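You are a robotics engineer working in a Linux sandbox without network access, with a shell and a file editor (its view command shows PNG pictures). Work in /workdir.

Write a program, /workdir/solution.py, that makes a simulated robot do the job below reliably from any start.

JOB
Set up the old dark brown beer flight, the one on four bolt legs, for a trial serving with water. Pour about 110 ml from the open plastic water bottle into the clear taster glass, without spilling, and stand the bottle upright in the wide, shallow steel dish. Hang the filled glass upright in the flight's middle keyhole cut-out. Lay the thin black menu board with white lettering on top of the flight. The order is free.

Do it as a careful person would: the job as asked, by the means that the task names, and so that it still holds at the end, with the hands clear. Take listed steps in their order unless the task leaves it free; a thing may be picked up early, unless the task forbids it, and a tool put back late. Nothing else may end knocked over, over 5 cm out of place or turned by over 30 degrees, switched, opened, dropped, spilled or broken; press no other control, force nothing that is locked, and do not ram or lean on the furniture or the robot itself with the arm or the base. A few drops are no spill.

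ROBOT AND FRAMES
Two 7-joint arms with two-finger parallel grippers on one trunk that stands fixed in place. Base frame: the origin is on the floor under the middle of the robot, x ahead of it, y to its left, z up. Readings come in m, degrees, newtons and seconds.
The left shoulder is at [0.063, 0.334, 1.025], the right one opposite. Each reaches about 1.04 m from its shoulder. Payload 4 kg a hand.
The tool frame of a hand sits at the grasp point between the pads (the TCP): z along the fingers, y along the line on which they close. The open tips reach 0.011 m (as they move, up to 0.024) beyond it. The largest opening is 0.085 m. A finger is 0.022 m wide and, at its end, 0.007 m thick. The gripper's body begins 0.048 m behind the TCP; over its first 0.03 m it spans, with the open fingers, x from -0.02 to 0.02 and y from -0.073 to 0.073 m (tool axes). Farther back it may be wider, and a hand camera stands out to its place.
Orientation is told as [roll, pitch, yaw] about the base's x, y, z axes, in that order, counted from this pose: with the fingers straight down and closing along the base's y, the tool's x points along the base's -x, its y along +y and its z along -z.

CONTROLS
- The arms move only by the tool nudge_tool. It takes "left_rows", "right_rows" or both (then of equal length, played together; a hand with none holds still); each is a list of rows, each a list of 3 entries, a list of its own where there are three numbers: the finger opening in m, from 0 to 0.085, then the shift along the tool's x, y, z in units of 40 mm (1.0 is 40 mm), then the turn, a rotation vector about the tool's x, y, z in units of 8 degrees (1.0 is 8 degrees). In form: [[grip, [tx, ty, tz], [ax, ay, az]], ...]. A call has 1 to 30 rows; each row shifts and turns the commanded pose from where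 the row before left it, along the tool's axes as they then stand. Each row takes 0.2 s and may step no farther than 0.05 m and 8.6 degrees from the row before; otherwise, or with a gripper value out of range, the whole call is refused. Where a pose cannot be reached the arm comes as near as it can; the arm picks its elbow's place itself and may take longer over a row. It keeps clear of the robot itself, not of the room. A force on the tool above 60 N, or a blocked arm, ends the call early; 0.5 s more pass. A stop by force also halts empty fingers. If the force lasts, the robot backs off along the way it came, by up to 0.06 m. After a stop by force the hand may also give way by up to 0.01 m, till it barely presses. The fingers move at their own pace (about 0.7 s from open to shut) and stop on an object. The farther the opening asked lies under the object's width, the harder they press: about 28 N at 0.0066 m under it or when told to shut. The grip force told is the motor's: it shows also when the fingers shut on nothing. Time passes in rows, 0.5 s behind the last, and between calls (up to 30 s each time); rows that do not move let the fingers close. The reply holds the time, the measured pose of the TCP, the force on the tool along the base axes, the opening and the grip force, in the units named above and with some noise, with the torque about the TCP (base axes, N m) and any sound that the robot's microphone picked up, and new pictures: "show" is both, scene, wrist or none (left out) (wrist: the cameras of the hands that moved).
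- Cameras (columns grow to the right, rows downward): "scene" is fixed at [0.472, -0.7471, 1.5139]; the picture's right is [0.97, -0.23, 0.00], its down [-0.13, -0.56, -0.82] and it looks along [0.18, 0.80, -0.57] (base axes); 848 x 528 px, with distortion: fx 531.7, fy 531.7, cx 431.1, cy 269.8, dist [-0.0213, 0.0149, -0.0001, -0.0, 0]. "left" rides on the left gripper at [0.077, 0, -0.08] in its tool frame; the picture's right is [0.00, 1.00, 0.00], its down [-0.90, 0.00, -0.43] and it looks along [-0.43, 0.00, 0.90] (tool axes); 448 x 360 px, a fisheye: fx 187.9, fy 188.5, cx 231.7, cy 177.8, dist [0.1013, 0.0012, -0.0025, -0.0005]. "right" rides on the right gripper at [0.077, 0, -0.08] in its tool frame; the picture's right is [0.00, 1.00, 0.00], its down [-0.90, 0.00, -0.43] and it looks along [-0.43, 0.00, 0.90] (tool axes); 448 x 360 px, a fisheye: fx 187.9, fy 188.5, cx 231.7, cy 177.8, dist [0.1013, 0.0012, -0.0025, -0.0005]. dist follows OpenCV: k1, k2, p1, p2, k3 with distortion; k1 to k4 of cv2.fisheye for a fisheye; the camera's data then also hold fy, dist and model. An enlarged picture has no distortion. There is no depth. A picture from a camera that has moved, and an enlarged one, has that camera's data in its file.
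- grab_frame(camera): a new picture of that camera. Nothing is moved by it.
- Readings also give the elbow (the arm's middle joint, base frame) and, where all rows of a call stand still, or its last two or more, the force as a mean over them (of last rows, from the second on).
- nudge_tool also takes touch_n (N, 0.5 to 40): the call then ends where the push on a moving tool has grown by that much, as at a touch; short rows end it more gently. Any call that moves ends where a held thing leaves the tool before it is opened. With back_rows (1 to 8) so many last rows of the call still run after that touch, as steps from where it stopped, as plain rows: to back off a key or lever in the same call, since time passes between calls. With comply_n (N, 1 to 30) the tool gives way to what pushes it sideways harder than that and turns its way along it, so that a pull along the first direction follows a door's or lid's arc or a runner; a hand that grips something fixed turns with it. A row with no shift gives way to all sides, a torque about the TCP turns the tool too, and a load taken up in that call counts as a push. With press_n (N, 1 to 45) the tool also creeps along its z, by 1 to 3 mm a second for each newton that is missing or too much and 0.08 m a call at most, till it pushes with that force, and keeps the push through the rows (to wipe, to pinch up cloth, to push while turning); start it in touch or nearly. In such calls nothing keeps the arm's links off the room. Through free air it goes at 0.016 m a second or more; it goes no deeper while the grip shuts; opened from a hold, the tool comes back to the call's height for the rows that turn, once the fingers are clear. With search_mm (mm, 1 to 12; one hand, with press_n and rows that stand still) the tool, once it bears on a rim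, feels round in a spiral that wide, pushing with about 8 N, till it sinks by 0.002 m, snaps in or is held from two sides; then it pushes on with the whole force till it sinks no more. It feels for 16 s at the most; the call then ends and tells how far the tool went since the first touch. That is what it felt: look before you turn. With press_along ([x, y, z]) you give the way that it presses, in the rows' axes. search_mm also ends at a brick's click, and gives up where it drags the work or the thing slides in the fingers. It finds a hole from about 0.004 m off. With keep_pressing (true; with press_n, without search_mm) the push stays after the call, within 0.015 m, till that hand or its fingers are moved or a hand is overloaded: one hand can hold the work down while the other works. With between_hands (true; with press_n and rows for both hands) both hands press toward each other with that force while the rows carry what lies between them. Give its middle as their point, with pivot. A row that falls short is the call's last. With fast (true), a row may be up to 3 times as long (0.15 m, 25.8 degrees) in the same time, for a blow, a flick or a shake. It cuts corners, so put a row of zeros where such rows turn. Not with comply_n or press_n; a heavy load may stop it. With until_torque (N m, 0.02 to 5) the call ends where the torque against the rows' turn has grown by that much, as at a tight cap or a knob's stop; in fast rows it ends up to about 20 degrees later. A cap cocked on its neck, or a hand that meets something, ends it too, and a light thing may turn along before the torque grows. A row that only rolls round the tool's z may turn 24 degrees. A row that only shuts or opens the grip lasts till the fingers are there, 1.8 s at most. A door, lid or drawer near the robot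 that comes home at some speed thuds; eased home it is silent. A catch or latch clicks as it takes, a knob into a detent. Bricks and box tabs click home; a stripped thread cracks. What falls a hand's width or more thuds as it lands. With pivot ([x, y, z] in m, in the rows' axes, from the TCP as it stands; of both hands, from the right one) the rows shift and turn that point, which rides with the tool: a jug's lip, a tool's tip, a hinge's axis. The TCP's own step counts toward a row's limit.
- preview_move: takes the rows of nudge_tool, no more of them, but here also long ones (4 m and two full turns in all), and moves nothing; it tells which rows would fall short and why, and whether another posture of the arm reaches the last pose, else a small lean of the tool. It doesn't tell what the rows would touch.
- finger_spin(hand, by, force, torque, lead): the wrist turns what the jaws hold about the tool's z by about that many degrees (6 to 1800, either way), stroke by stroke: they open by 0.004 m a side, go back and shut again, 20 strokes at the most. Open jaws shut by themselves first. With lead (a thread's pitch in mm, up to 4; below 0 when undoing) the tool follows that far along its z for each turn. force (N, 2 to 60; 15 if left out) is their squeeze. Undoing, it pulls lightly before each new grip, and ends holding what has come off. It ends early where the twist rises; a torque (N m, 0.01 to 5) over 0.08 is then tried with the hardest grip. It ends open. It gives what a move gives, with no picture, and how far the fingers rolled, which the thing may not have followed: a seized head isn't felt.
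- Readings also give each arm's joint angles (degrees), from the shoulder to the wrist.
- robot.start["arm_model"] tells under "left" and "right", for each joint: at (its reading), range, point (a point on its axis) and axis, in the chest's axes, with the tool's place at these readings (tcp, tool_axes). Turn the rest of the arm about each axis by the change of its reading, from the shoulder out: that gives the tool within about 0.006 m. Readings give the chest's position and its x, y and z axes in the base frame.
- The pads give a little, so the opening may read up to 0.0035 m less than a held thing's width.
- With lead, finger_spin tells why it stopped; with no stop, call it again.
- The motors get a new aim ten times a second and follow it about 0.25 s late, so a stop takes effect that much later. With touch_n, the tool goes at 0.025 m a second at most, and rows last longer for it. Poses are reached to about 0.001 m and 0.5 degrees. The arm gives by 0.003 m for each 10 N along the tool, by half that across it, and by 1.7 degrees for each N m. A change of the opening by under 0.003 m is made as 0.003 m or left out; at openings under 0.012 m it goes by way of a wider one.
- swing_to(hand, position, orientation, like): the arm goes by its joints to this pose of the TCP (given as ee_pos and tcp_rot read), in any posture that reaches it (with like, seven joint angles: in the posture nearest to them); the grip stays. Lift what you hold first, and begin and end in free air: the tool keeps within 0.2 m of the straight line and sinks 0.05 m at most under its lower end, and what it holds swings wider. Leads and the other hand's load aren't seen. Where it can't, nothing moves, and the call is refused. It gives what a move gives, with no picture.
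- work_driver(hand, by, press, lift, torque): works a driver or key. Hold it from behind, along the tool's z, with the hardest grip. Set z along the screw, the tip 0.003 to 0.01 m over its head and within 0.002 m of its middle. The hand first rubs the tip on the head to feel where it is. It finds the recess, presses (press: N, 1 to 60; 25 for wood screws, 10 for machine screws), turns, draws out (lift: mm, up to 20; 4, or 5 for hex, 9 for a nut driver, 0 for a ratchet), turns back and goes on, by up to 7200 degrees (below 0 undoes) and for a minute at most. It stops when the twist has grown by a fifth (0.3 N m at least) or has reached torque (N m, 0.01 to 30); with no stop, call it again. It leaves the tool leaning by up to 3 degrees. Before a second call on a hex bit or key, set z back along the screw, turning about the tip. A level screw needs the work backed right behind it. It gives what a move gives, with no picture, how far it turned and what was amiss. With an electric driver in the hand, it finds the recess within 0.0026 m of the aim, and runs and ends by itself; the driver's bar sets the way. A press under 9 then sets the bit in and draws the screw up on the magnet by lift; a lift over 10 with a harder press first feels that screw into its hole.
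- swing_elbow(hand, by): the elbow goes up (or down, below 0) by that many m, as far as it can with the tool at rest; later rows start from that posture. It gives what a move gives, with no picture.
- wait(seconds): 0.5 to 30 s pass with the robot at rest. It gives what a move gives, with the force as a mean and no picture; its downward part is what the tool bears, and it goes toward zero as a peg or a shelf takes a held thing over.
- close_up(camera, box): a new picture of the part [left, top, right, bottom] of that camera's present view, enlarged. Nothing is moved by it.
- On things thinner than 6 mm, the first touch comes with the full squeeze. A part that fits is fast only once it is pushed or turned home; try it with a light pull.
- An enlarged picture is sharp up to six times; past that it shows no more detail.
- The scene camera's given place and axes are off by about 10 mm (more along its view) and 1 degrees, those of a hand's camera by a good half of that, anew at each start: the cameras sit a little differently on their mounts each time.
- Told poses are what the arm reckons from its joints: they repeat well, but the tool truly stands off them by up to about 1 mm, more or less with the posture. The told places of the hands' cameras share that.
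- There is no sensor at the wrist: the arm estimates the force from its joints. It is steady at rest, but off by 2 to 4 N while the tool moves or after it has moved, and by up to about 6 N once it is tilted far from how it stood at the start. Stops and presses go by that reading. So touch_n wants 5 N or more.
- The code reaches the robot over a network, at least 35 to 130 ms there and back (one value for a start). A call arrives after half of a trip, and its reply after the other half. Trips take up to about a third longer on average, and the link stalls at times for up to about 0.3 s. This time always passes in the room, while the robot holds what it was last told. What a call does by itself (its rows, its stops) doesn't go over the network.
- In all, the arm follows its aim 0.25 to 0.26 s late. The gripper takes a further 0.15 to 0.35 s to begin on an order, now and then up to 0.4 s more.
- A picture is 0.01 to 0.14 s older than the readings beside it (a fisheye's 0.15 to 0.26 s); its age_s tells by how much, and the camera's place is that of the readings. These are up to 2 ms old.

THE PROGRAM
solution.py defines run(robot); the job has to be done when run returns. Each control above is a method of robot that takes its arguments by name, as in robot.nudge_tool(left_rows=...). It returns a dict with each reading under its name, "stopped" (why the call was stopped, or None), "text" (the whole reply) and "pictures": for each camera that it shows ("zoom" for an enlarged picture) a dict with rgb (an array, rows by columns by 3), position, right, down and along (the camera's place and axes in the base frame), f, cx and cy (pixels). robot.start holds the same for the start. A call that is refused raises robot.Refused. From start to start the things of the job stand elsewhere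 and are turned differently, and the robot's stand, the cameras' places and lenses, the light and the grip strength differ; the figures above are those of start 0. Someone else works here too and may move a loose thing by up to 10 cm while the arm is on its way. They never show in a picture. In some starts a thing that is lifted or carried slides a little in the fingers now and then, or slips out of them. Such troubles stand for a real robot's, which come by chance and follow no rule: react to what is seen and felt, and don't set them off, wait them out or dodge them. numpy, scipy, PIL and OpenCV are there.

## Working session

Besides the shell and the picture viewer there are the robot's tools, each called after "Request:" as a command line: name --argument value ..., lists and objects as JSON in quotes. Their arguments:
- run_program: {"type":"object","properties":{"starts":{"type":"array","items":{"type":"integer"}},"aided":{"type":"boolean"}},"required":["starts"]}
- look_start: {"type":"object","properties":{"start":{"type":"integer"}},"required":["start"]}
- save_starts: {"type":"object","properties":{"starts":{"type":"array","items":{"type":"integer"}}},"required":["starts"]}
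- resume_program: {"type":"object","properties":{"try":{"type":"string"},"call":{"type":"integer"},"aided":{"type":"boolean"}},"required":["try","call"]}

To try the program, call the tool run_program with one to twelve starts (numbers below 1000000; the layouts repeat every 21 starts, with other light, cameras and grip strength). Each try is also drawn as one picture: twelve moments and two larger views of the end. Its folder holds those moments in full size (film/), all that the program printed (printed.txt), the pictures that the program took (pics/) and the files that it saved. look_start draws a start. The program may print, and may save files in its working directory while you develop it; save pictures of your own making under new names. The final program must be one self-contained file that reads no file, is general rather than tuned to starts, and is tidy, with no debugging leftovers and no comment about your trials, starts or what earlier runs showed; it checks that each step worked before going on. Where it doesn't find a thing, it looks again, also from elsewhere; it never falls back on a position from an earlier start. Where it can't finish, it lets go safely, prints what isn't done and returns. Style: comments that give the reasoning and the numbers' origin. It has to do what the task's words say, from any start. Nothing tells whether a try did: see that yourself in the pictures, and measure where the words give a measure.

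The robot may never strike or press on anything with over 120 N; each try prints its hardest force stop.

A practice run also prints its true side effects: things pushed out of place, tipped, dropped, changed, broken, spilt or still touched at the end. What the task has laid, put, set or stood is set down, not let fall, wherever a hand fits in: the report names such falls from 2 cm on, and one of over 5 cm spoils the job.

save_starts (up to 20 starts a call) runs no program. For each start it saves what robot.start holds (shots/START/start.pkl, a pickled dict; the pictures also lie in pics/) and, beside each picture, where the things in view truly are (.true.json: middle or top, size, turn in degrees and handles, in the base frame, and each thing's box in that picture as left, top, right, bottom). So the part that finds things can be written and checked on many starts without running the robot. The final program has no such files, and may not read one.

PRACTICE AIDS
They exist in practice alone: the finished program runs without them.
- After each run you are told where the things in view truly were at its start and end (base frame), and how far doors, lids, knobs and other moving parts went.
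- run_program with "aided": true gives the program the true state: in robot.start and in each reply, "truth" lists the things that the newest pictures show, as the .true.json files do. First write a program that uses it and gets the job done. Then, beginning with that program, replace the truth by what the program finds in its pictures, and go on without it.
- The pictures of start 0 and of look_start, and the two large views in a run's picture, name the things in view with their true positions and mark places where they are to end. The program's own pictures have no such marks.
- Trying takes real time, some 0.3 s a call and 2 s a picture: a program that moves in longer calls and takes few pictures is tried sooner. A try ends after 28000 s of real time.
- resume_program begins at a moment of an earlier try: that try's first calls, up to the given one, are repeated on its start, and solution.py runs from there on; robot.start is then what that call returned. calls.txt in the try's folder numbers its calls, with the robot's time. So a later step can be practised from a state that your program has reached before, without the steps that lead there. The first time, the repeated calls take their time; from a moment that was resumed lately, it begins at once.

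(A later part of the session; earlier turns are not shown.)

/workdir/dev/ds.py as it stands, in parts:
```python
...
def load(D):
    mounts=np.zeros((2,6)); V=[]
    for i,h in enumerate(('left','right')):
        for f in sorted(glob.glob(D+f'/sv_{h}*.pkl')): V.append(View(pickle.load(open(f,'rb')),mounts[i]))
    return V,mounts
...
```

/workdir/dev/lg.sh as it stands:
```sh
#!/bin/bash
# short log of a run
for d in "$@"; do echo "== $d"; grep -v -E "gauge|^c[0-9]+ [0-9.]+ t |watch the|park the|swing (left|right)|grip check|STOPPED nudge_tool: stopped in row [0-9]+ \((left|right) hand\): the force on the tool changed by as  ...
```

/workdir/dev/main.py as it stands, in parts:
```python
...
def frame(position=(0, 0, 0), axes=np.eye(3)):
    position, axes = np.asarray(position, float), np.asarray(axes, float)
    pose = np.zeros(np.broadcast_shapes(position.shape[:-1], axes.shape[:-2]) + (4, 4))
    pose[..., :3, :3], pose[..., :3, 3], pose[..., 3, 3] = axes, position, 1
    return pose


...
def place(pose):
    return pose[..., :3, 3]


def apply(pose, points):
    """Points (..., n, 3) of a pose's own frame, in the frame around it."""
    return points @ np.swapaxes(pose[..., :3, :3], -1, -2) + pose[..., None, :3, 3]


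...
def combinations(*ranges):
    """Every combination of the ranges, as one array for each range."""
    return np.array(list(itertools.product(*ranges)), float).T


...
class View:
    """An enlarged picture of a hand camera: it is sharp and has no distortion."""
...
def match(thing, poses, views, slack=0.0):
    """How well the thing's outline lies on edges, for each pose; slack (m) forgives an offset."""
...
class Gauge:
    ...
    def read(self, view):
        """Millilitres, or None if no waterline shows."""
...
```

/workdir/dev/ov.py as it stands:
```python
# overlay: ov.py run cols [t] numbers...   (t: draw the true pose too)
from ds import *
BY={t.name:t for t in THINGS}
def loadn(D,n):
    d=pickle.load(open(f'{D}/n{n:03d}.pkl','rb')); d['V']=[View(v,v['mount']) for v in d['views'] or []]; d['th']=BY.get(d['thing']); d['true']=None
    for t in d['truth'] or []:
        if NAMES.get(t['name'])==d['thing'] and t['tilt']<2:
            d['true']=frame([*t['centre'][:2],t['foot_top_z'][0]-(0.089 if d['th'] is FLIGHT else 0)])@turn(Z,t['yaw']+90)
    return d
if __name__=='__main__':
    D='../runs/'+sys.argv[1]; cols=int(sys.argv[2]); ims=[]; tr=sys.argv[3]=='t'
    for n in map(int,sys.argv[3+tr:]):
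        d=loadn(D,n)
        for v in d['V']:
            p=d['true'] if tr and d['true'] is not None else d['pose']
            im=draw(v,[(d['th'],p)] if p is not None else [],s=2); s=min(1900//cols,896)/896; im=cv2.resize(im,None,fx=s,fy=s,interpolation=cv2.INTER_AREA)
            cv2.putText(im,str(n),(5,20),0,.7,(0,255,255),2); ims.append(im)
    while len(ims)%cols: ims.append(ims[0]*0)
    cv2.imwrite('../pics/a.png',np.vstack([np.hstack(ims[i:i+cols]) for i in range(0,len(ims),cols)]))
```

Request:
run_program --starts '[110,111,112,113,114,115,116,117,118,119]'

```text
start 110: the program ran to its end; ended at 600 s after 371 calls; force stops 0; side effects: none; picture: runs/028_start110/film.png
truly, at the start (base frame, m): water bottle middle [0.81, -0.154, 0.966], turned -122.0 degrees; taster glass middle [0.505, -0.049, 0.913], turned 2.0 degrees; steel parts dish middle [0.479, -0.265, 0.881], turned 108.0 degrees; old beer flight second keyhole top [0.752, 0.1, 0.906], turned -90.0 degrees; menu board middle [0.55, 0.18, 0.881], turned -90.0 degrees; old beer flight middle [0.783, 0.1, 0.959], turned -90.0 degrees; cherry offcut middle [0.55, 0.18, 0.87], turned -90.0 degrees; work light button middle [0.66, 0.418, 1.153], slid to -0.0 (shut 0.0, open 0.002)
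truly, at the end (base frame, m): water bottle middle [0.479, -0.265, 0.98], turned -100.0 degrees; taster glass middle [0.751, 0.1, 0.961], turned 23.0 degrees; steel parts dish middle [0.479, -0.265, 0.881], turned 108.0 degrees; old beer flight second keyhole top [0.752, 0.1, 0.906], turned -90.0 degrees; menu board middle [0.817, 0.101, 0.97], turned -89.0 degrees; old beer flight middle [0.783, 0.1, 0.959], turned -90.0 degrees; work light button middle [0.66, 0.418, 1.153], slid to -0.0 (shut 0.0, open 0.002); lid middle [0.5, -0.43, 0.866], turned -90.0 degrees; oak flight board middle [0.78, -0.4, 0.975], turned -90.0 degrees; cherry offcut middle [0.55, 0.18, 0.87], turned -90.0 degrees; assembly cradle middle [0.78, -0.4, 0.912], turned -90.0 degrees; grimy carriage bolt middle [0.727, 0.235, 0.917], turned -90.0 degrees
truly, parts that move: work light button slides from 0 (shut) to 2 (open) mm: -0 at the start, -0 to -0 on the way, -0 at the end; first toolbox latch turns from 0 (shut) to 80 (open) degrees: -0 at the start, -0 to -0 on the way, -0 at the end; second toolbox latch turns from 0 (shut) to 80 (open) degrees: -0 at the start, -0 to -0 on the way, -0 at the end; toolbox handle turns from 0 (shut) to 90 (open) degrees: -0 at the start, -0 to -0 on the way, -0 at the end; top tool drawer slides from 0 (shut) to 360 (open) mm: 0 at the start, 0 to 0 on the way, 0 at the end; middle tool drawer slides from 0 (shut) to 360 (open) mm: 0 at the start, 0 to 0 on the way, 0 at the end; toolbox lid turns from 0 (shut) to 100 (open) degrees: -0 at the start, -0 to -0 on the way, -0 at the end; top supply drawer slides from 0 (shut) to 360 (open) mm: 0 at the start, 0 to 0 on the way, 0 at the end
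Trouble while trying to lay the menu board on the flight: the left arm stopped: stopped in row 5 (left hand): the held thing left the tool; the commanded pose is now the measured one.
Trouble while trying to lay the menu board on the flight: the left arm stopped: stopped in row 6 (left hand): the held thing left the tool; the commanded pose is now the measured one.
Trouble while trying to pour the water: the right arm stopped: stopped in row 17 (right hand): the held thing left the tool; the commanded pose is now the measured one.
Trouble while trying to pour the water: the bottle has slid by 0.021 m in the fingers.
Trouble while trying to pour the water: the bottle is no longer where it was.
Done, with 108 ml in the glass.

start 111: the program ran to its end; ended at 350 s after 237 calls; force stops 0; side effects: none; picture: runs/028_start111/film.png
truly, at the start (base frame, m): water bottle middle [0.753, -0.111, 0.966], turned -113.0 degrees; taster glass middle [0.649, 0.038, 0.913], turned -99.0 degrees; steel parts dish middle [0.494, -0.06, 0.881], turned -45.0 degrees; old beer flight second keyhole top [0.752, 0.15, 0.906], turned -90.0 degrees; menu board middle [0.55, 0.23, 0.881], turned -90.0 degrees; old beer flight middle [0.783, 0.15, 0.959], turned -90.0 degrees; cherry offcut middle [0.55, 0.23, 0.87], turned -90.0 degrees; work light button middle [0.66, 0.468, 1.153], slid to -0.0 (shut 0.0, open 0.002); grimy carriage bolt middle [0.727, 0.284, 0.917], turned -90.0 degrees; lid middle [0.5, -0.38, 0.866], turned -90.0 degrees
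truly, at the end (base frame, m): water bottle middle [0.494, -0.06, 0.98], turned -80.0 degrees; taster glass middle [0.751, 0.149, 0.963], turned -89.0 degrees; steel parts dish middle [0.494, -0.06, 0.881], turned -45.0 degrees; old beer flight second keyhole top [0.751, 0.149, 0.906], turned -90.0 degrees; menu board middle [0.819, 0.151, 0.97], turned -89.0 degrees; old beer flight middle [0.782, 0.149, 0.959], turned -90.0 degrees; work light button middle [0.66, 0.468, 1.153], slid to -0.0 (shut 0.0, open 0.002); cherry offcut middle [0.55, 0.23, 0.87], turned -90.0 degrees; small-headed carriage bolt middle [0.725, 0.016, 0.917], turned -90.0 degrees; grimy carriage bolt middle [0.727, 0.284, 0.917], turned -90.0 degrees
truly, parts that move: work light button slides from 0 (shut) to 2 (open) mm: -0 at the start, -0 to -0 on the way, -0 at the end; first toolbox latch turns from 0 (shut) to 80 (open) degrees: -0 at the start, -0 to -0 on the way, -0 at the end; second toolbox latch turns from 0 (shut) to 80 (open) degrees: -0 at the start, -0 to -0 on the way, -0 at the end; top tool drawer slides from 0 (shut) to 360 (open) mm: 0 at the start, 0 to 0 on the way, 0 at the end; middle tool drawer slides from 0 (shut) to 360 (open) mm: 0 at the start, 0 to 0 on the way, 0 at the end; toolbox handle turns from 0 (shut) to 90 (open) degrees: -0 at the start, -0 to -0 on the way, -0 at the end; toolbox lid turns from 0 (shut) to 100 (open) degrees: -0 at the start, -0 to -0 on the way, -0 at the end
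Trouble while trying to stand the bottle in the dish: the bottle has slid by 0.012 m in the fingers.
Done, with 108 ml in the glass.

start 112: the program ran to its end; ended at 366 s after 241 calls; force stops 0; side effects: none; picture: runs/028_start112/film.png
truly, at the start (base frame, m): water bottle middle [0.868, -0.137, 0.966], turned 47.0 degrees; taster glass middle [0.648, -0.118, 0.913], turned 96.0 degrees; steel parts dish middle [0.619, -0.29, 0.881], turned -161.0 degrees; old beer flight second keyhole top [0.802, 0.1, 0.906], turned -90.0 degrees; menu board middle [0.6, 0.18, 0.881], turned -90.0 degrees; old beer flight middle [0.833, 0.1, 0.959], turned -90.0 degrees; cherry offcut middle [0.6, 0.18, 0.87], turned -90.0 degrees; lid middle [0.55, -0.43, 0.866], turned -90.0 degrees
truly, at the end (base frame, m): water bottle middle [0.615, -0.285, 0.98], turned 19.0 degrees; taster glass middle [0.803, 0.103, 0.96], turned 127.0 degrees; steel parts dish middle [0.619, -0.29, 0.881], turned -161.0 degrees; old beer flight second keyhole top [0.804, 0.102, 0.906], turned -90.0 degrees; menu board middle [0.874, 0.101, 0.97], turned -90.0 degrees; old beer flight middle [0.835, 0.102, 0.959], turned -90.0 degrees; work light button middle [0.71, 0.418, 1.153], slid to -0.0 (shut 0.0, open 0.002); lid middle [0.55, -0.43, 0.866], turned -90.0 degrees; oak flight board middle [0.83, -0.4, 0.975], turned -90.0 degrees; small-headed carriage bolt middle [0.776, -0.03, 0.917], turned -90.0 degrees; assembly cradle middle [0.83, -0.4, 0.912], turned -90.0 degrees; cherry offcut middle [0.6, 0.18, 0.87], turned -90.0 degrees
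truly, parts that move: work light button slides from 0 (shut) to 2 (open) mm: -0 at the start, -0 to -0 on the way, -0 at the end; first toolbox latch turns from 0 (shut) to 80 (open) degrees: -0 at the start, -0 to -0 on the way, -0 at the end; second toolbox latch turns from 0 (shut) to 80 (open) degrees: -0 at the start, -0 to -0 on the way, -0 at the end; top tool drawer slides from 0 (shut) to 360 (open) mm: 0 at the start, 0 to 0 on the way, 0 at the end; middle tool drawer slides from 0 (shut) to 360 (open) mm: 0 at the start, 0 to 0 on the way, 0 at the end; toolbox handle turns from 0 (shut) to 90 (open) degrees: -0 at the start, -0 to -0 on the way, -0 at the end; toolbox lid turns from 0 (shut) to 100 (open) degrees: -0 at the start, -0 to -0 on the way, -0 at the end; top supply drawer slides from 0 (shut) to 360 (open) mm: 0 at the start, 0 to 0 on the way, 0 at the end
Trouble while trying to pour the water: the bottle has slid by 0.014 m in the fingers.
Trouble while trying to pour the water: the bottle has slid by 0.017 m in the fingers.
Done, with 108 ml in the glass.

start 113: the program ran to its end; ended at 331 s after 223 calls; force stops 0; side effects: none; picture: runs/028_start113/film.png
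truly, at the start (base frame, m): water bottle middle [0.802, -0.058, 0.966], turned 57.0 degrees; taster glass middle [0.523, 0.046, 0.913], turned 142.0 degrees; steel parts dish middle [0.611, -0.124, 0.881], turned 20.0 degrees; old beer flight second keyhole top [0.802, 0.15, 0.906], turned -90.0 degrees; menu board middle [0.6, 0.23, 0.881], turned -90.0 degrees; old beer flight middle [0.833, 0.15, 0.959], turned -90.0 degrees; cherry offcut middle [0.6, 0.23, 0.87], turned -90.0 degrees
truly, at the end (base frame, m): water bottle middle [0.611, -0.124, 0.98], turned 57.0 degrees; taster glass middle [0.802, 0.15, 0.962], turned 162.0 degrees; steel parts dish middle [0.611, -0.124, 0.881], turned 20.0 degrees; old beer flight second keyhole top [0.802, 0.15, 0.906], turned -90.0 degrees; menu board middle [0.872, 0.149, 0.97], turned -90.0 degrees; old beer flight middle [0.833, 0.15, 0.959], turned -90.0 degrees; work light button middle [0.71, 0.468, 1.153], slid to -0.0 (shut 0.0, open 0.002); lid middle [0.55, -0.38, 0.866], turned -90.0 degrees; small-headed carriage bolt middle [0.775, 0.017, 0.917], turned -90.0 degrees; oak flight board middle [0.83, -0.35, 0.975], turned -90.0 degrees; cherry offcut middle [0.6, 0.23, 0.87], turned -90.0 degrees; assembly cradle middle [0.83, -0.35, 0.912], turned -90.0 degrees
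truly, parts that move: work light button slides from 0 (shut) to 2 (open) mm: -0 at the start, -0 to -0 on the way, -0 at the end; second toolbox latch turns from 0 (shut) to 80 (open) degrees: -0 at the start, -0 to -0 on the way, -0 at the end; first toolbox latch turns from 0 (shut) to 80 (open) degrees: -0 at the start, -0 to -0 on the way, -0 at the end; top tool drawer slides from 0 (shut) to 360 (open) mm: 0 at the start, 0 to 0 on the way, 0 at the end; middle tool drawer slides from 0 (shut) to 360 (open) mm: 0 at the start, 0 to 0 on the way, 0 at the end; toolbox lid turns from 0 (shut) to 100 (open) degrees: -0 at the start, -0 to -0 on the way, -0 at the end; toolbox handle turns from 0 (shut) to 90 (open) degrees: -0 at the start, -0 to -0 on the way, -0 at the end
Done, with 114 ml in the glass.

start 114: the program ran to its end; ended at 406 s after 262 calls; force stops 0; side effects: none; picture: runs/028_start114/film.png
truly, at the start (base frame, m): water bottle middle [0.717, -0.075, 0.966], turned -31.0 degrees; taster glass middle [0.43, 0.139, 0.913], turned -97.0 degrees; steel parts dish middle [0.493, -0.188, 0.881], turned 48.0 degrees; old beer flight second keyhole top [0.752, 0.15, 0.906], turned -90.0 degrees; menu board middle [0.55, 0.23, 0.881], turned -90.0 degrees; old beer flight middle [0.783, 0.15, 0.959], turned -90.0 degrees; cherry offcut middle [0.55, 0.23, 0.87], turned -90.0 degrees; lid middle [0.5, -0.38, 0.866], turned -90.0 degrees; grimy carriage bolt middle [0.727, 0.284, 0.917], turned -90.0 degrees
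truly, at the end (base frame, m): water bottle middle [0.49, -0.186, 0.98], turned -69.0 degrees; taster glass middle [0.751, 0.149, 0.963], turned -60.0 degrees; steel parts dish middle [0.493, -0.188, 0.881], turned 48.0 degrees; old beer flight second keyhole top [0.751, 0.149, 0.906], turned -90.0 degrees; menu board middle [0.819, 0.149, 0.97], turned -90.0 degrees; old beer flight middle [0.783, 0.15, 0.959], turned -90.0 degrees; lid middle [0.5, -0.38, 0.866], turned -90.0 degrees; cherry offcut middle [0.55, 0.23, 0.87], turned -90.0 degrees; small-headed carriage bolt middle [0.725, 0.017, 0.917], turned -90.0 degrees; grimy carriage bolt middle [0.727, 0.284, 0.917], turned -90.0 degrees
truly, parts that move: first toolbox latch turns from 0 (shut) to 80 (open) degrees: -0 at the start, -0 to -0 on the way, -0 at the end; second toolbox latch turns from 0 (shut) to 80 (open) degrees: -0 at the start, -0 to -0 on the way, -0 at the end; toolbox handle turns from 0 (shut) to 90 (open) degrees: -0 at the start, -0 to -0 on the way, -0 at the end; top tool drawer slides from 0 (shut) to 360 (open) mm: 0 at the start, 0 to 0 on the way, 0 at the end; middle tool drawer slides from 0 (shut) to 360 (open) mm: 0 at the start, 0 to 0 on the way, 0 at the end; toolbox lid turns from 0 (shut) to 100 (open) degrees: -0 at the start, -0 to -0 on the way, -0 at the end; top supply drawer slides from 0 (shut) to 360 (open) mm: 0 at the start, 0 to 0 on the way, 0 at the end
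Trouble while trying to pour the water: the bottle has slid by 0.019 m in the fingers.
Done, with 111 ml in the glass.

start 115: the program ran to its end; ended at 354 s after 247 calls; force stops 0; side effects: none; picture: runs/028_start115/film.png
truly, at the start (base frame, m): water bottle middle [0.74, -0.054, 0.966], turned 108.0 degrees; taster glass middle [0.636, 0.016, 0.913], turned 158.0 degrees; steel parts dish middle [0.538, -0.247, 0.881], turned -41.0 degrees; old beer flight second keyhole top [0.802, 0.15, 0.906], turned -90.0 degrees; menu board middle [0.6, 0.23, 0.881], turned -90.0 degrees; old beer flight middle [0.833, 0.15, 0.959], turned -90.0 degrees; cherry offcut middle [0.6, 0.23, 0.87], turned -90.0 degrees
truly, at the end (base frame, m): water bottle middle [0.538, -0.246, 0.98], turned 144.0 degrees; taster glass middle [0.801, 0.149, 0.96], turned 156.0 degrees; steel parts dish middle [0.538, -0.247, 0.881], turned -41.0 degrees; old beer flight second keyhole top [0.802, 0.15, 0.906], turned -90.0 degrees; menu board middle [0.871, 0.148, 0.97], turned -90.0 degrees; old beer flight middle [0.833, 0.15, 0.959], turned -90.0 degrees; lid middle [0.55, -0.38, 0.866], turned -90.0 degrees; work light button middle [0.71, 0.468, 1.153], slid to -0.0 (shut 0.0, open 0.002); oak flight board middle [0.83, -0.35, 0.975], turned -90.0 degrees; cherry offcut middle [0.6, 0.23, 0.87], turned -90.0 degrees; assembly cradle middle [0.83, -0.35, 0.912], turned -90.0 degrees
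truly, parts that move: work light button slides from 0 (shut) to 2 (open) mm: -0 at the start, -0 to -0 on the way, -0 at the end; first toolbox latch turns from 0 (shut) to 80 (open) degrees: -0 at the start, -0 to -0 on the way, -0 at the end; second toolbox latch turns from 0 (shut) to 80 (open) degrees: -0 at the start, -0 to -0 on the way, -0 at the end; top tool drawer slides from 0 (shut) to 360 (open) mm: 0 at the start, 0 to 0 on the way, 0 at the end; middle tool drawer slides from 0 (shut) to 360 (open) mm: 0 at the start, 0 to 0 on the way, 0 at the end; toolbox handle turns from 0 (shut) to 90 (open) degrees: -0 at the start, -0 to -0 on the way, -0 at the end; toolbox lid turns from 0 (shut) to 100 (open) degrees: -0 at the start, -0 to -0 on the way, -0 at the end; top supply drawer slides from 0 (shut) to 360 (open) mm: 0 at the start, 0 to 0 on the way, 0 at the end
Trouble while trying to hang the glass: the glass is no longer where it was.
Done, with 110 ml in the glass.

start 116: the program ran to its end; ended at 574 s after 363 calls; force stops 0; side effects: none; picture: runs/028_start116/film.png
truly, at the start (base frame, m): water bottle middle [0.721, -0.059, 0.966], turned -42.0 degrees; taster glass middle [0.53, 0.064, 0.913], turned 153.0 degrees; steel parts dish middle [0.506, -0.134, 0.881], turned 176.0 degrees; old beer flight second keyhole top [0.752, 0.15, 0.906], turned -90.0 degrees; menu board middle [0.55, 0.23, 0.881], turned -90.0 degrees; old beer flight middle [0.783, 0.15, 0.959], turned -90.0 degrees; cherry offcut middle [0.55, 0.23, 0.87], turned -90.0 degrees; lid middle [0.5, -0.38, 0.866], turned -90.0 degrees
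truly, at the end (base frame, m): water bottle middle [0.505, -0.133, 0.98], turned -9.0 degrees; taster glass middle [0.751, 0.15, 0.96], turned -178.0 degrees; steel parts dish middle [0.506, -0.134, 0.881], turned 177.0 degrees; old beer flight second keyhole top [0.752, 0.15, 0.906], turned -90.0 degrees; menu board middle [0.818, 0.153, 0.97], turned -90.0 degrees; old beer flight middle [0.783, 0.15, 0.959], turned -90.0 degrees; lid middle [0.5, -0.38, 0.866], turned -90.0 degrees; cherry offcut middle [0.55, 0.23, 0.87], turned -90.0 degrees; oak flight board middle [0.78, -0.35, 0.975], turned -90.0 degrees; small-headed carriage bolt middle [0.725, 0.017, 0.917], turned -90.0 degrees; grimy carriage bolt middle [0.727, 0.285, 0.917], turned -90.0 degrees; assembly cradle middle [0.78, -0.35, 0.912], turned -90.0 degrees
truly, parts that move: first toolbox latch turns from 0 (shut) to 80 (open) degrees: -0 at the start, -0 to -0 on the way, -0 at the end; second toolbox latch turns from 0 (shut) to 80 (open) degrees: -0 at the start, -0 to -0 on the way, -0 at the end; toolbox handle turns from 0 (shut) to 90 (open) degrees: -0 at the start, -0 to -0 on the way, -0 at the end; top tool drawer slides from 0 (shut) to 360 (open) mm: 0 at the start, 0 to 0 on the way, 0 at the end; middle tool drawer slides from 0 (shut) to 360 (open) mm: 0 at the start, 0 to 0 on the way, 0 at the end; toolbox lid turns from 0 (shut) to 100 (open) degrees: -0 at the start, -0 to -0 on the way, -0 at the end
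Trouble while trying to pour the water: the bottle is no longer where it was.
Trouble while trying to pour the water: the bottle is no longer where it was.
Trouble while trying to pour the water: the bottle is no longer where it was.
Trouble while trying to pour the water: the bottle is no longer where it was.
Done, with 113 ml in the glass.

start 117: the program ran to its end; ended at 334 s after 233 calls; force stops 0; side effects: none; picture: runs/028_start117/film.png
truly, at the start (base frame, m): water bottle middle [0.764, -0.081, 0.966], turned 134.0 degrees; taster glass middle [0.633, 0.115, 0.913], turned 13.0 degrees; steel parts dish middle [0.526, -0.187, 0.881], turned -24.0 degrees; old beer flight second keyhole top [0.752, 0.15, 0.906], turned -90.0 degrees; menu board middle [0.55, 0.23, 0.881], turned -90.0 degrees; old beer flight middle [0.783, 0.15, 0.959], turned -90.0 degrees; cherry offcut middle [0.55, 0.23, 0.87], turned -90.0 degrees; work light button middle [0.66, 0.468, 1.153], slid to -0.0 (shut 0.0, open 0.002); grimy carriage bolt middle [0.727, 0.285, 0.917], turned -90.0 degrees; lid middle [0.5, -0.38, 0.866], turned -90.0 degrees
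truly, at the end (base frame, m): water bottle middle [0.521, -0.181, 0.98], turned 100.0 degrees; taster glass middle [0.753, 0.15, 0.963], turned 13.0 degrees; steel parts dish middle [0.526, -0.187, 0.881], turned -24.0 degrees; old beer flight second keyhole top [0.753, 0.15, 0.906], turned -90.0 degrees; menu board middle [0.819, 0.154, 0.97], turned -90.0 degrees; old beer flight middle [0.784, 0.15, 0.959], turned -90.0 degrees; work light button middle [0.66, 0.468, 1.153], slid to -0.0 (shut 0.0, open 0.002); lid middle [0.5, -0.38, 0.866], turned -90.0 degrees; cherry offcut middle [0.55, 0.23, 0.87], turned -90.0 degrees; small-headed carriage bolt middle [0.726, 0.017, 0.917], turned -90.0 degrees; grimy carriage bolt middle [0.728, 0.285, 0.917], turned -90.0 degrees; oak flight board middle [0.78, -0.35, 0.975], turned -90.0 degrees
truly, parts that move: work light button slides from 0 (shut) to 2 (open) mm: -0 at the start, -0 to -0 on the way, -0 at the end; first toolbox latch turns from 0 (shut) to 80 (open) degrees: -0 at the start, -0 to -0 on the way, -0 at the end; second toolbox latch turns from 0 (shut) to 80 (open) degrees: -0 at the start, -0 to -0 on the way, -0 at the end; top tool drawer slides from 0 (shut) to 360 (open) mm: 0 at the start, 0 to 0 on the way, 0 at the end; middle tool drawer slides from 0 (shut) to 360 (open) mm: 0 at the start, 0 to 0 on the way, 0 at the end; toolbox handle turns from 0 (shut) to 90 (open) degrees: -0 at the start, -0 to -0 on the way, -0 at the end; toolbox lid turns from 0 (shut) to 100 (open) degrees: -0 at the start, -0 to -0 on the way, -0 at the end; top supply drawer slides from 0 (shut) to 360 (open) mm: 0 at the start, 0 to 0 on the way, 0 at the end
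Done, with 111 ml in the glass.

start 118: the program ran to its end; ended at 367 s after 247 calls; force stops 0; side effects: none; picture: runs/028_start118/film.png
truly, at the start (base frame, m): water bottle middle [0.769, -0.117, 0.966], turned 104.0 degrees; taster glass middle [0.49, 0.013, 0.913], turned 24.0 degrees; steel parts dish middle [0.534, -0.153, 0.881], turned -100.0 degrees; old beer flight second keyhole top [0.752, 0.15, 0.906], turned -90.0 degrees; menu board middle [0.55, 0.23, 0.881], turned -90.0 degrees; old beer flight middle [0.783, 0.15, 0.959], turned -90.0 degrees; lid middle [0.5, -0.38, 0.866], turned -90.0 degrees; cherry offcut middle [0.55, 0.23, 0.87], turned -90.0 degrees
truly, at the end (base frame, m): water bottle middle [0.534, -0.152, 0.98], turned -154.0 degrees; taster glass middle [0.752, 0.149, 0.963], turned 64.0 degrees; steel parts dish middle [0.534, -0.153, 0.881], turned -100.0 degrees; old beer flight second keyhole top [0.752, 0.149, 0.906], turned -90.0 degrees; menu board middle [0.82, 0.15, 0.97], turned -90.0 degrees; old beer flight middle [0.783, 0.15, 0.959], turned -90.0 degrees; lid middle [0.5, -0.38, 0.866], turned -90.0 degrees; oak flight board middle [0.78, -0.35, 0.975], turned -90.0 degrees; cherry offcut middle [0.55, 0.23, 0.87], turned -90.0 degrees; assembly cradle middle [0.78, -0.35, 0.912], turned -90.0 degrees; small-headed carriage bolt middle [0.726, 0.017, 0.917], turned -90.0 degrees; grimy carriage bolt middle [0.727, 0.284, 0.917], turned -90.0 degrees
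truly, parts that move: first toolbox latch turns from 0 (shut) to 80 (open) degrees: -0 at the start, -0 to -0 on the way, -0 at the end; second toolbox latch turns from 0 (shut) to 80 (open) degrees: -0 at the start, -0 to -0 on the way, -0 at the end; toolbox handle turns from 0 (shut) to 90 (open) degrees: -0 at the start, -0 to -0 on the way, -0 at the end; top tool drawer slides from 0 (shut) to 360 (open) mm: 0 at the start, 0 to 0 on the way, 0 at the end; middle tool drawer slides from 0 (shut) to 360 (open) mm: 0 at the start, 0 to 0 on the way, 0 at the end; toolbox lid turns from 0 (shut) to 100 (open) degrees: -0 at the start, -0 to -0 on the way, -0 at the end; top supply drawer slides from 0 (shut) to 360 (open) mm: 0 at the start, 0 to 0 on the way, 0 at the end
Trouble while trying to pour the water: the glass is no longer where it was.
Done, with 111 ml in the glass.

start 119: the program ran to its end; ended at 354 s after 255 calls; force stops 0; side effects: none; picture: runs/028_start119/film.png
truly, at the start (base frame, m): water bottle middle [0.764, -0.024, 0.966], turned 177.0 degrees; taster glass middle [0.504, 0.041, 0.913], turned 138.0 degrees; steel parts dish middle [0.537, -0.151, 0.881], turned -120.0 degrees; old beer flight second keyhole top [0.752, 0.2, 0.906], turned -90.0 degrees; menu board middle [0.55, 0.28, 0.881], turned -90.0 degrees; old beer flight middle [0.783, 0.2, 0.959], turned -90.0 degrees; lid middle [0.5, -0.33, 0.866], turned -90.0 degrees; cherry offcut middle [0.55, 0.28, 0.87], turned -90.0 degrees
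truly, at the end (base frame, m): water bottle middle [0.531, -0.121, 0.98], turned -99.0 degrees; taster glass middle [0.752, 0.2, 0.963], turned 168.0 degrees; steel parts dish middle [0.537, -0.151, 0.881], turned -119.0 degrees; old beer flight second keyhole top [0.752, 0.2, 0.906], turned -90.0 degrees; menu board middle [0.822, 0.201, 0.97], turned -89.0 degrees; old beer flight middle [0.783, 0.2, 0.959], turned -90.0 degrees; lid middle [0.5, -0.33, 0.866], turned -90.0 degrees; cherry offcut middle [0.55, 0.28, 0.87], turned -90.0 degrees; small-headed carriage bolt middle [0.725, 0.067, 0.917], turned -90.0 degrees; oak flight board middle [0.78, -0.3, 0.975], turned -90.0 degrees
truly, parts that move: work light button slides from 0 (shut) to 2 (open) mm: -0 at the start, -0 to -0 on the way, -0 at the end; second toolbox latch turns from 0 (shut) to 80 (open) degrees: -0 at the start, -0 to -0 on the way, -0 at the end; first toolbox latch turns from 0 (shut) to 80 (open) degrees: -0 at the start, -0 to -0 on the way, -0 at the end; top tool drawer slides from 0 (shut) to 360 (open) mm: 0 at the start, 0 to 0 on the way, 0 at the end; middle tool drawer slides from 0 (shut) to 360 (open) mm: 0 at the start, 0 to 0 on the way, 0 at the end; toolbox handle turns from 0 (shut) to 90 (open) degrees: -0 at the start, -0 to -0 on the way, -0 at the end; toolbox lid turns from 0 (shut) to 100 (open) degrees: -0 at the start, -0 to -0 on the way, -0 at the end; top supply drawer slides from 0 (shut) to 360 (open) mm: 0 at the start, 0 to 0 on the way, 0 at the end
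Trouble while trying to stand the bottle in the dish: the bottle has slid by 0.017 m in the fingers.
Trouble while trying to stand the bottle in the dish: the bottle is no longer where it was.
Done, with 110 ml in the glass.
```

```bash
cd /workdir/dev; f() { ./lg.sh $1 | grep -E "$2" | cut -c1-125; }; f 028_start116 "==|bottle|Trouble|grip az" | grep -v "look for" | sed -n 1,45p; f 028_start118 "==|glass|Trouble" | tail -14;  f 028_start119 "==|bottle|Trouble|ring|down:" | tail -22; f 028_start115 "==|detect glass|Trouble" | head -8
```

```text
== 028_start116
c26 39.9 [3] detect bottle at 0.860: 0.68 / 0.18
c27 73.4 grip az -90 pitch 65 
c51 118.3 grip az -60 pitch 35 
c82 174.7 take the bottle: 42 of 80, cost 2.3
c82 174.7 grip az 39 pitch 20 
c88 185.9 [16] detect bottle at 0.860: 0.55 / 0.47
c91 188.2 [17] detect bottle at 0.860: 0.56 / 0.00
c91 188.2 Trouble while trying to pour the water: the bottle is no longer where it was.
c109 217.7 [18] detect bottle at 0.860: 0.69 / 0.11
c110 223.6 take the bottle: 41 of 80, cost 2.3
c110 223.6 grip az 32 pitch 20 
c114 232.9 [19] detect bottle at 0.860: 0.57 / 0.46
c117 235.2 [20] detect bottle at 0.860: 0.56 / 0.48
c117 235.2 Trouble while trying to pour the water: the bottle is no longer where it was.
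c135 270.3 [21] detect bottle at 0.860: 0.66 / 0.13
c136 276.1 take the bottle: 41 of 80, cost 2.3
c136 276.1 grip az 39 pitch 20 
c142 287.4 [22] detect bottle at 0.860: 0.53 / 0.44
c145 289.6 [23] detect bottle at 0.860: 0.56 / 0.51
c145 289.6 Trouble while trying to pour the water: the bottle is no longer where it was.
c165 326.9 [24] detect bottle at 0.860: 0.66 / 0.16
c166 332.6 take the bottle: 41 of 80, cost 2.3
c166 332.6 grip az 39 pitch 20 
c172 343.8 [25] detect bottle at 0.860: 0.57 / 0.00
c175 346.1 [26] detect bottle at 0.860: 0.54 / 0.53
c178 348.3 [27] detect bottle at 0.860: 0.60 / 0.00
c178 348.3 Trouble while trying to pour the water: the bottle is no longer where it was.
c211 393.7 [30] detect bottle at 0.861: 0.81 / 0.18
c213 427.2 take the bottle: 40 of 80, cost 2.4
c213 427.2 grip az 32 pitch 20 
c217 435.4 [33] detect bottle at 0.861: 0.74 / 0.00
c220 437.9 [34] detect bottle at 0.861: 0.64 / 0.00
c223 440.9 [35] detect bottle at 0.861: 0.67 / 0.00
c234 463.4 [37] in hand bottle shift [-3.7 2. -2.8] turn 1.0 width 0.0584
c240 471.0 [39] in hand bottle shift [-2.4 -0.7 1.5] turn 0.5 width 0.0584
c246 477.2 [41] in hand bottle shift [1.1 0.5 0.8] turn 1.5 width 0.0584
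c342 539.2 put the bottle down: 67 of 171, cost 1.9
c351 554.5 [88] in hand bottle shift [-0.7 -1.2 -1.7] turn 1.0 width 0.0584
c355 558.7 [89] in hand bottle shift [ 3.3 -0.7 -3. ] turn 1.0 width 0.0584
c361 568.7 [90] detect bottle at 0.876: 0.58 / 0.43
c74 158.4 glass score 0.52
c74 158.4 [14] in hand glass shift [-0.2 0.8 -0.3] turn 2.4 width 0.0649
c80 168.7 [15] detect glass at 0.908: 0.60 / 0.00
c102 211.1 [19] detect glass at 0.908: 0.51 / 0.00
c102 211.1 Trouble while trying to pour the water: the glass is no longer where it was.
c103 213.8 look for the glass: 30 of 117, cost 0.9
c109 223.5 look for the glass: 31 of 117, cost 1.8
c115 234.1 look for the glass: 31 of 117, cost 6.6
c119 239.8 [20] detect glass at 0.908: 0.54 / 0.12
c123 249.6 [21] detect glass at 0.908: 0.50 / 0.00
c128 256.7 [23] detect glass at 0.908: 0.53 / 0.00
c134 264.5 [25] detect glass at 0.908: 0.55 / 0.00
c140 270.1 [27] detect glass at 0.908: 0.50 / 0.00
c247 367.1 Done, with 111 ml in the glass.
c104 214.9 ring 0.94 neck 0.57
c104 214.9 [20] in hand bottle shift [-4. 0.9 1.2] turn 2.5 width 0.0589
c110 222.5 ring 1.00 neck 0.49
c110 222.5 [22] in hand bottle shift [ 1.1 -0.2 -0.2] turn 2.0 width 0.0589
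c116 227.9 ring 0.99 neck 0.55
c116 227.9 [24] in hand bottle shift [-0.1 0. -0.4] turn 1.5 width 0.0583
c210 285.9 put the bottle down: 85 of 171, cost 2.0
c219 302.2 ring 0.82 neck 0.37
c219 302.2 [70] in hand bottle shift [-12.6 -0.7 -11.3] turn 0.0 width 0.0583
c219 302.2 Trouble while trying to stand the bottle in the dish: the bottle has slid by 0.017 m in the fingers.
c220 306.6 put the bottle down: 102 of 171, cost 0.8
c228 316.2 ring 0.74 neck 0.44
c228 316.2 [72] in hand bottle shift [-0.4 -0.6 0. ] turn 0.0 width 0.0583
c232 320.3 ring 0.75 neck 0.41
c232 320.3 [73] in hand bottle shift [ 0. -0.4 0.5] turn 0.0 width 0.0583
c234 324.9 down: aim -0.0050 real -0.0049 force [0.4, -1.6, -0.4]
c238 330.0 [74] detect bottle at 0.875: 0.61 / 0.59
c238 330.0 Trouble while trying to stand the bottle in the dish: the bottle is no longer where it was.
c243 340.4 look for the bottle: 52 of 117, cost 0.4
c247 343.2 look for the bottle: 52 of 117, cost 2.0
c251 348.8 look for the bottle: 52 of 117, cost 2.2
c255 354.0 [75] detect bottle at 0.875: 0.76 / 0.24
== 028_start115
c26 44.1 [5] detect glass at 0.859: 0.61 / 0.26
c55 131.0 [10] detect glass at 0.859: 0.87 / 0.18
c55 131.0 Trouble while trying to hang the glass: the glass is no longer where it was.
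c70 152.3 [11] detect glass at 0.859: 0.51 / 0.29
c74 158.9 [12] detect glass at 0.859: 0.87 / 0.00
c77 161.2 [13] detect glass at 0.859: 0.81 / 0.00
c98 197.0 [17] detect glass at 0.908: 0.80 / 0.00
```

```bash
cd /workdir/dev; grep -h -E "\[(3|16|17|18|19|20|27|30|33|34|35)\] detect" ../runs/028_start116/log.txt | cut -c1-110; grep -h -E "\[(11|12|13|14|15|19|20|21)\] " ../runs/028_start118/log.txt | cut -c1-130; grep -h -E "\[(5|10|11|12)\] " ../runs/028_start115/log.txt | cut -c1-130;  grep -h -E "\[(70|72|73|74|75)\] " ../runs/028_start119/log.txt | cut -c1-130; python3 - <<'EOF'
from ov import *
for n in (116,118,119,115):
    import re
    L=open(f'../runs/028_start{n}/log.txt').read(); print(n,re.findall(r'bench [\d.]+',L))
    d=loadn(f'../runs/028_start{n}',12); print(d['V'][0].mount)
d=loadn('../runs/028_start116',17); print(d['V'][0].mount); d=loadn('../runs/028_start116',34); print(d['V'][0].mount)
EOF
python3 ov.py 028_start116 4 16 17 34 35
```

```text
c26 39.9 [3] detect bottle at 0.860: 0.68 / 0.18 pos [ 0.7196 -0.0606  0.8605]
c88 185.9 [16] detect bottle at 0.860: 0.55 / 0.47 pos [ 0.7136 -0.0666  0.8605]
c91 188.2 [17] detect bottle at 0.860: 0.56 / 0.00 pos [ 0.7216 -0.0586  0.8605]
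c109 217.7 [18] detect bottle at 0.860: 0.69 / 0.11 pos [ 0.7192 -0.06    0.8605]
c114 232.9 [19] detect bottle at 0.860: 0.57 / 0.46 pos [ 0.7128 -0.0654  0.8605]
c117 235.2 [20] detect bottle at 0.860: 0.56 / 0.48 pos [ 0.7224 -0.0584  0.8605]
c178 348.3 [27] detect bottle at 0.860: 0.60 / 0.00 pos [ 0.7222 -0.0584  0.8605]
c211 393.7 [30] detect bottle at 0.861: 0.81 / 0.18 pos [ 0.7206 -0.0604  0.8609]
c217 435.4 [33] detect bottle at 0.861: 0.74 / 0.00 pos [ 0.7182 -0.0622  0.8609]
c220 437.9 [34] detect bottle at 0.861: 0.64 / 0.00 pos [ 0.7196 -0.0612  0.8609]
c223 440.9 [35] detect bottle at 0.861: 0.67 / 0.00 pos [ 0.7252 -0.0562  0.8609]
c58 130.5 [11] detect glass at 0.859: 1.01 / 0.00 pos [0.4902 0.0136 0.8592]
c67 150.8 [12] detect flight at 0.859: 0.63 / 0.47 pos [0.784  0.1498 0.8592]
c70 153.1 [13] in hand glass shift [ 1.3 -0.4 -0.9] turn 1.3 width 0.0649 pos [0.7543 0.1487 0.9997]
c74 158.4 [14] in hand glass shift [-0.2  0.8 -0.3] turn 2.4 width 0.0649 pos [0.7491 0.1515 0.9242]
c80 168.7 [15] detect glass at 0.908: 0.60 / 0.00 pos [0.7545 0.1512 0.9082]
c102 211.1 [19] detect glass at 0.908: 0.51 / 0.00 pos [0.7644 0.1438 0.9082]
c119 239.8 [20] detect glass at 0.908: 0.54 / 0.12 pos [0.7555 0.1472 0.9082]
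c123 249.6 [21] detect glass at 0.908: 0.50 / 0.00 pos [0.7601 0.1446 0.9082]
c26 44.1 [5] detect glass at 0.859: 0.61 / 0.26 pos [0.6364 0.016  0.8595]
c55 131.0 [10] detect glass at 0.859: 0.87 / 0.18 pos [ 0.651  -0.0302  0.8595]
c70 152.3 [11] detect glass at 0.859: 0.51 / 0.29 pos [ 0.6498 -0.0296  0.8595]
c74 158.9 [12] detect glass at 0.859: 0.87 / 0.00 pos [ 0.6514 -0.0306  0.8595]
c219 302.2 [70] in hand bottle shift [-12.6  -0.7 -11.3] turn 0.0 width 0.0583 pos [ 0.5319 -0.167   0.9318]
c228 316.2 [72] in hand bottle shift [-0.4 -0.6  0. ] turn 0.0 width 0.0583 pos [ 0.5348 -0.1527  0.9391]
c232 320.3 [73] in hand bottle shift [ 0.  -0.4  0.5] turn 0.0 width 0.0583 pos [ 0.5351 -0.1519  0.8907]
c238 330.0 [74] detect bottle at 0.875: 0.61 / 0.59 pos [ 0.5322 -0.1296  0.8748]
c255 354.0 [75] detect bottle at 0.875: 0.76 / 0.24 pos [ 0.5289 -0.1215  0.8748]
116 ['bench 0.8605', 'bench 0.8609']
[-0.001   0.0001  0.0205 -0.0017 -0.0018 -0.0017]
118 ['bench 0.8592']
[-0.0059 -0.0048  0.0105  0.0021 -0.0007  0.0038]
119 ['bench 0.8598']
[ 0.001  -0.0021  0.0115 -0.0067 -0.0113 -0.0271]
115 ['bench 0.8595']
[-0.005  -0.0002 -0.0011  0.0043  0.0046  0.0044]
[-0.001   0.0001  0.0205 -0.0017 -0.0018 -0.0017]
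[-0.0012 -0.0009  0.0186 -0.0026 -0.0008 -0.0025]
```

View /workdir/pics/a.png

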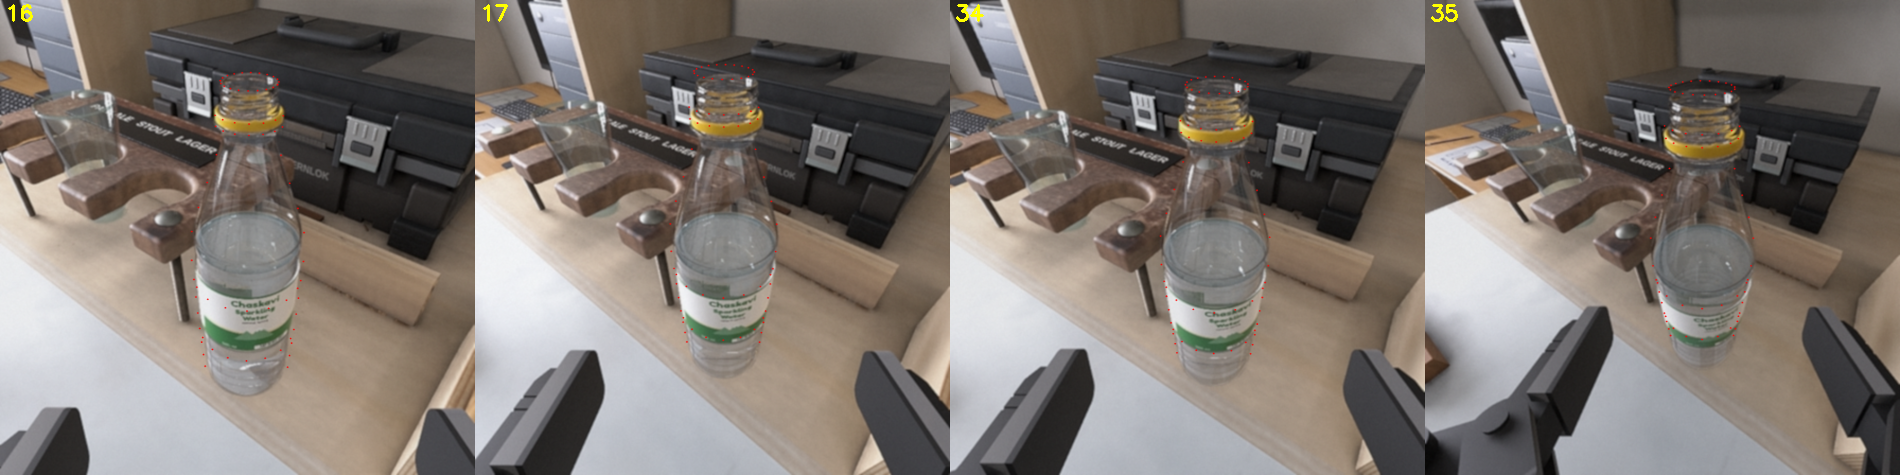

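```bash
cd /workdir/dev; cat > c1.py <<'EOF'
from ov import *
def survey_views(run):
    d=pickle.load(open(f'../runs/{run}/n001.pkl','rb')); mounts=np.zeros((2,6))
    return [View(v,mounts[i%2]) for i,v in enumerate(d['views'])],mounts
def pairs_of(views):
    sift = cv2.SIFT_create(contrastThreshold=0.015, enable_precise_upscale=True)
    rays, marks = [], []
    for view in views:
        grey = cv2.createCLAHE(2.0, (4, 4)).apply(cv2.cvtColor(view.rgb, cv2.COLOR_RGB2GRAY))
        spots, described = sift.detectAndCompute(grey, None)
        ray = np.c_[(np.array([s.pt for s in spots]) - view.centre) / view.f, np.ones(len(spots))]
        rays.append(ray / np.linalg.norm(ray, axis=1, keepdims=True))
        marks.append(np.sqrt(described / described.sum(1, keepdims=True)))
    pairs = [(i, j, rays[i][best.queryIdx], rays[j][best.trainIdx]) for i, j in itertools.combinations(range(len(views)), 2)
             for best, second in cv2.BFMatcher().knnMatch(marks[i], marks[j], 2) if best.distance < 0.8 * second.distance]
    return list(map(np.array, zip(*pairs)))
def cal(views,mounts,P,fs):
    first,second,ra,rb=P
    # optical axis of the fisheye in each view's frame
    def meet(values):
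        mounts[:] = values[:12].reshape(mounts.shape); s=values[12:]
        A=ra*np.c_[1/(1+s[first%2]),1/(1+s[first%2]),np.ones(len(ra))]; B=rb*np.c_[1/(1+s[second%2]),1/(1+s[second%2]),np.ones(len(ra))]
        A/=np.linalg.norm(A,axis=1,keepdims=True); B/=np.linalg.norm(B,axis=1,keepdims=True)
        poses = np.array([view.pose for view in views])
        a = np.einsum("nij,nj->ni", poses[first, :3, :3], A); b = np.einsum("nij,nj->ni", poses[second, :3, :3], B)
        base = place(poses[second]) - place(poses[first])
        normal, side_a, side_b = np.cross(a, b), np.cross(base, a), np.cross(base, b)
        miss = (normal * base).sum(1) / np.sqrt((side_a ** 2 + side_b ** 2).sum(1) + 1e-12)
        sine = np.linalg.norm(normal, axis=1) + 1e-9
        range_a, range_b = (side_b * normal).sum(1) / sine ** 2, (side_a * normal).sum(1) / sine ** 2
        return miss, place(poses[first]) + a * range_a[:, None], np.minimum(range_a, range_b), sine
    values=np.zeros(14); spread=np.r_[np.tile([0.005]*3+[0.009]*3,2),fs,fs]
    for limit in (0.04,0.01,0.004,0.004):
        miss, points, distance, sine = meet(values)
        good = (abs(miss) < limit) & (distance > 0.15) & (distance < 1.5) & (sine > 0.1) & (points[:, 2] > 0.7)
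        r=least_squares(lambda v: np.r_[meet(v)[0][good]*4/limit, v/spread],values,loss='cauchy',x_scale=spread); values=r.x
    miss=meet(values)[0]
    return values,good.sum(),np.median(abs(miss[good]))*1e3
if __name__=='__main__':
  for run in sys.argv[1:]:
    V,m=survey_views(run); P=pairs_of(V)
    for fs in(1e-6,.02):
        v,n,e=cal(V,m,P,fs); print(run[-3:],(v[:3]*1e3).round(1),(v[6:9]*1e3).round(1),'rot',np.degrees(v[3:6]).round(1),np.degrees(v[9:12]).round(1),'f%',(v[12:]*100).round(2),n,'%.3f'%e)
EOF
python3 c1.py 028_start11{0,2,5,6,8,9}; python3 - <<'EOF'
import pickle,numpy as np
s=pickle.load(open('/workdir/runs/028_start116/start.pkl','rb'))
for k in('left','right'): print({a:b for a,b in s['pictures'][k].items() if a!='rgb'})
EOF
```

```text
110 [ 2.1 -0.8  5. ] [  0.4  -3.4 -11.2] rot [-0.4 -0.3 -0.2] [ 0.3 -0.  -0.5] f% [-0.  0.] 1582 0.631
110 [ 1.9 -0.8  5.8] [  0.3  -3.4 -11.4] rot [-0.4 -0.3 -0.2] [ 0.3 -0.  -0.5] f% [-0.22  0.03] 1586 0.640
112 [ 6.4 -0.  -0.6] [ 5.8 -2.   5.8] rot [-0.4 -0.7 -0.6] [ 0.5 -0.2  0.7] f% [ 0. -0.] 1396 0.735
112 [ 6.4 -0.  -0.5] [ 6.  -2.3  6.9] rot [-0.4 -0.7 -0.6] [ 0.4 -0.2  0.7] f% [-0.07 -0.4 ] 1399 0.717
115 [-5.  -0.2 -1.1] [ 0.3  2.1 12.5] rot [0.2 0.3 0.2] [0.3 0.6 0.2] f% [-0.  0.] 1661 0.492
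115 [-5.  -0.2 -1. ] [ 0.2  2.1 12.1] rot [0.2 0.3 0.2] [0.3 0.6 0.2] f% [-0.02  0.1 ] 1662 0.495
116 [-4.1  5.8  8.1] [-1.   0.1 20.5] rot [ 0.3 -0.   0.2] [-0.1 -0.1 -0.1] f% [-0.  0.] 1992 0.507
116 [-4.4  5.7  9.4] [-1.   0.3 20.2] rot [ 0.3 -0.   0.2] [-0.1 -0.1 -0.1] f% [-0.45  0.  ] 1991 0.522
118 [ 5.3  2.  15.5] [-5.9 -4.8 10.5] rot [ 0.  -0.5  0.5] [ 0.1 -0.   0.2] f% [-0.  0.] 1948 0.625
118 [ 5.1  2.1 16.5] [-6.1 -4.3  9.8] rot [ 0.  -0.4  0.5] [ 0.2 -0.   0.2] f% [-0.35  0.21] 1955 0.602
119 [-0.6 -0.4  4.4] [ 0.9 -2.1 11.6] rot [0.3 0.6 0.1] [-0.4 -0.6 -1.6] f% [-0.  0.] 1996 0.626
119 [-0.8 -0.6  5.2] [ 0.9 -1.8  9.8] rot [0.3 0.6 0. ] [-0.3 -0.6 -1.6] f% [-0.29  0.44] 1999 0.612
{'position': array([0.265 , 0.1555, 1.2556]), 'right': array([ 0.001 ,  1.    , -0.0015]), 'down': array([ 9.027e-01, -3.000e-04,  4.303e-01]), 'along': array([ 0.4303, -0.0019, -0.9027]), 'f': 187.9, 'cx': 231.7, 'cy': 177.8, 'fy': 188.5, 'dist': array([ 0.1013,  0.0012, -0.0025, -0.0005]), 'model': 'fisheye', 'age_s': 0.227}
{'position': array([ 0.263 , -0.541 ,  1.2562]), 'right': array([-1.e-04,  1.e+00, -8.e-04]), 'down': array([9.024e-01, 4.000e-04, 4.310e-01]), 'along': array([ 4.310e-01, -7.000e-04, -9.024e-01]), 'f': 187.9, 'cx': 231.7, 'cy': 177.8, 'fy': 188.5, 'dist': array([ 0.1013,  0.0012, -0.0025, -0.0005]), 'model': 'fisheye', 'age_s': 0.192}
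```

```bash
cd /workdir/dev; cat > c2.py <<'EOF'
from ov import *
from scipy.optimize import minimize
def fit(run,items):
    D='../runs/'+run; S=[(loadn(D,n)['V'][0],th,frame(p)) for n,th,p in items]; m0=S[0][0].mount.copy()
    def sc(x,slack):
        for v,_,_ in S: v.mount[:]=m0+x*[.001,.001,.001,.004,.004,.004]
        return np.mean([match(th,p[None],[v],slack)[0] for v,th,p in S])
    x=np.zeros(6); print(run,'survey',(m0[:3]*1e3).round(1),np.degrees(m0[3:]).round(2),'%.2f'%sc(x,0))
    rng=np.random.default_rng(0); best=[]
    for k in range(6):
        x=rng.normal(0,2,6)*(k>0)
        for s in(.002,.001,0): x=minimize(lambda x:-sc(x,s)+.0005*(x@x),x,method='Nelder-Mead',options=dict(initial_simplex=x+np.r_[np.zeros((1,6)),np.eye(6)*1.5],xatol=.1,fatol=1e-3)).x
        best.append((sc(x,0),x))
    for s,x in sorted(best,key=lambda e:-e[0])[:3]: print('   change',x[:3].round(1),np.degrees(x[3:]*.004).round(2),'%.2f'%s)
b=(.721,-.059,.86)
fit('028_start116',[(n,BOTTLE,b) for n in(16,17,19,20,22,23,25,26,27)])
fit('028_start118',[(n,GLASS,(.49,.013,.86)) for n in(10,11)]+[(n,GLASS,(.752,.149,.9105)) for n in(15,19,21,23)])
EOF
python3 c2.py; python3 ov.py 028_start118 4 15 19 21 23
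```

```text
028_start116 survey [-1.   0.1 20.5] [-0.1 -0.1 -0.1] 0.36
   change [-1.4 -1.4 -2.9] [-0.08  0.04 -0.24] 0.88
   change [-1.1 -1.4 -2.6] [-0.06 -0.03 -0.33] 0.88
   change [-0.9 -1.1 -2.7] [ 0.01 -0.08 -0.33] 0.88
028_start118 survey [ 5.3  2.  15.5] [ 0.03 -0.46  0.55] 0.50
   change [-0.5 -1.3  0.5] [-0.25  0.32  0.29] 0.69
   change [ 0.  -1.1  0.5] [-0.17  0.13  0.49] 0.69
   change [-0.2 -1.1  0.5] [-0.17  0.2   0.43] 0.69
```

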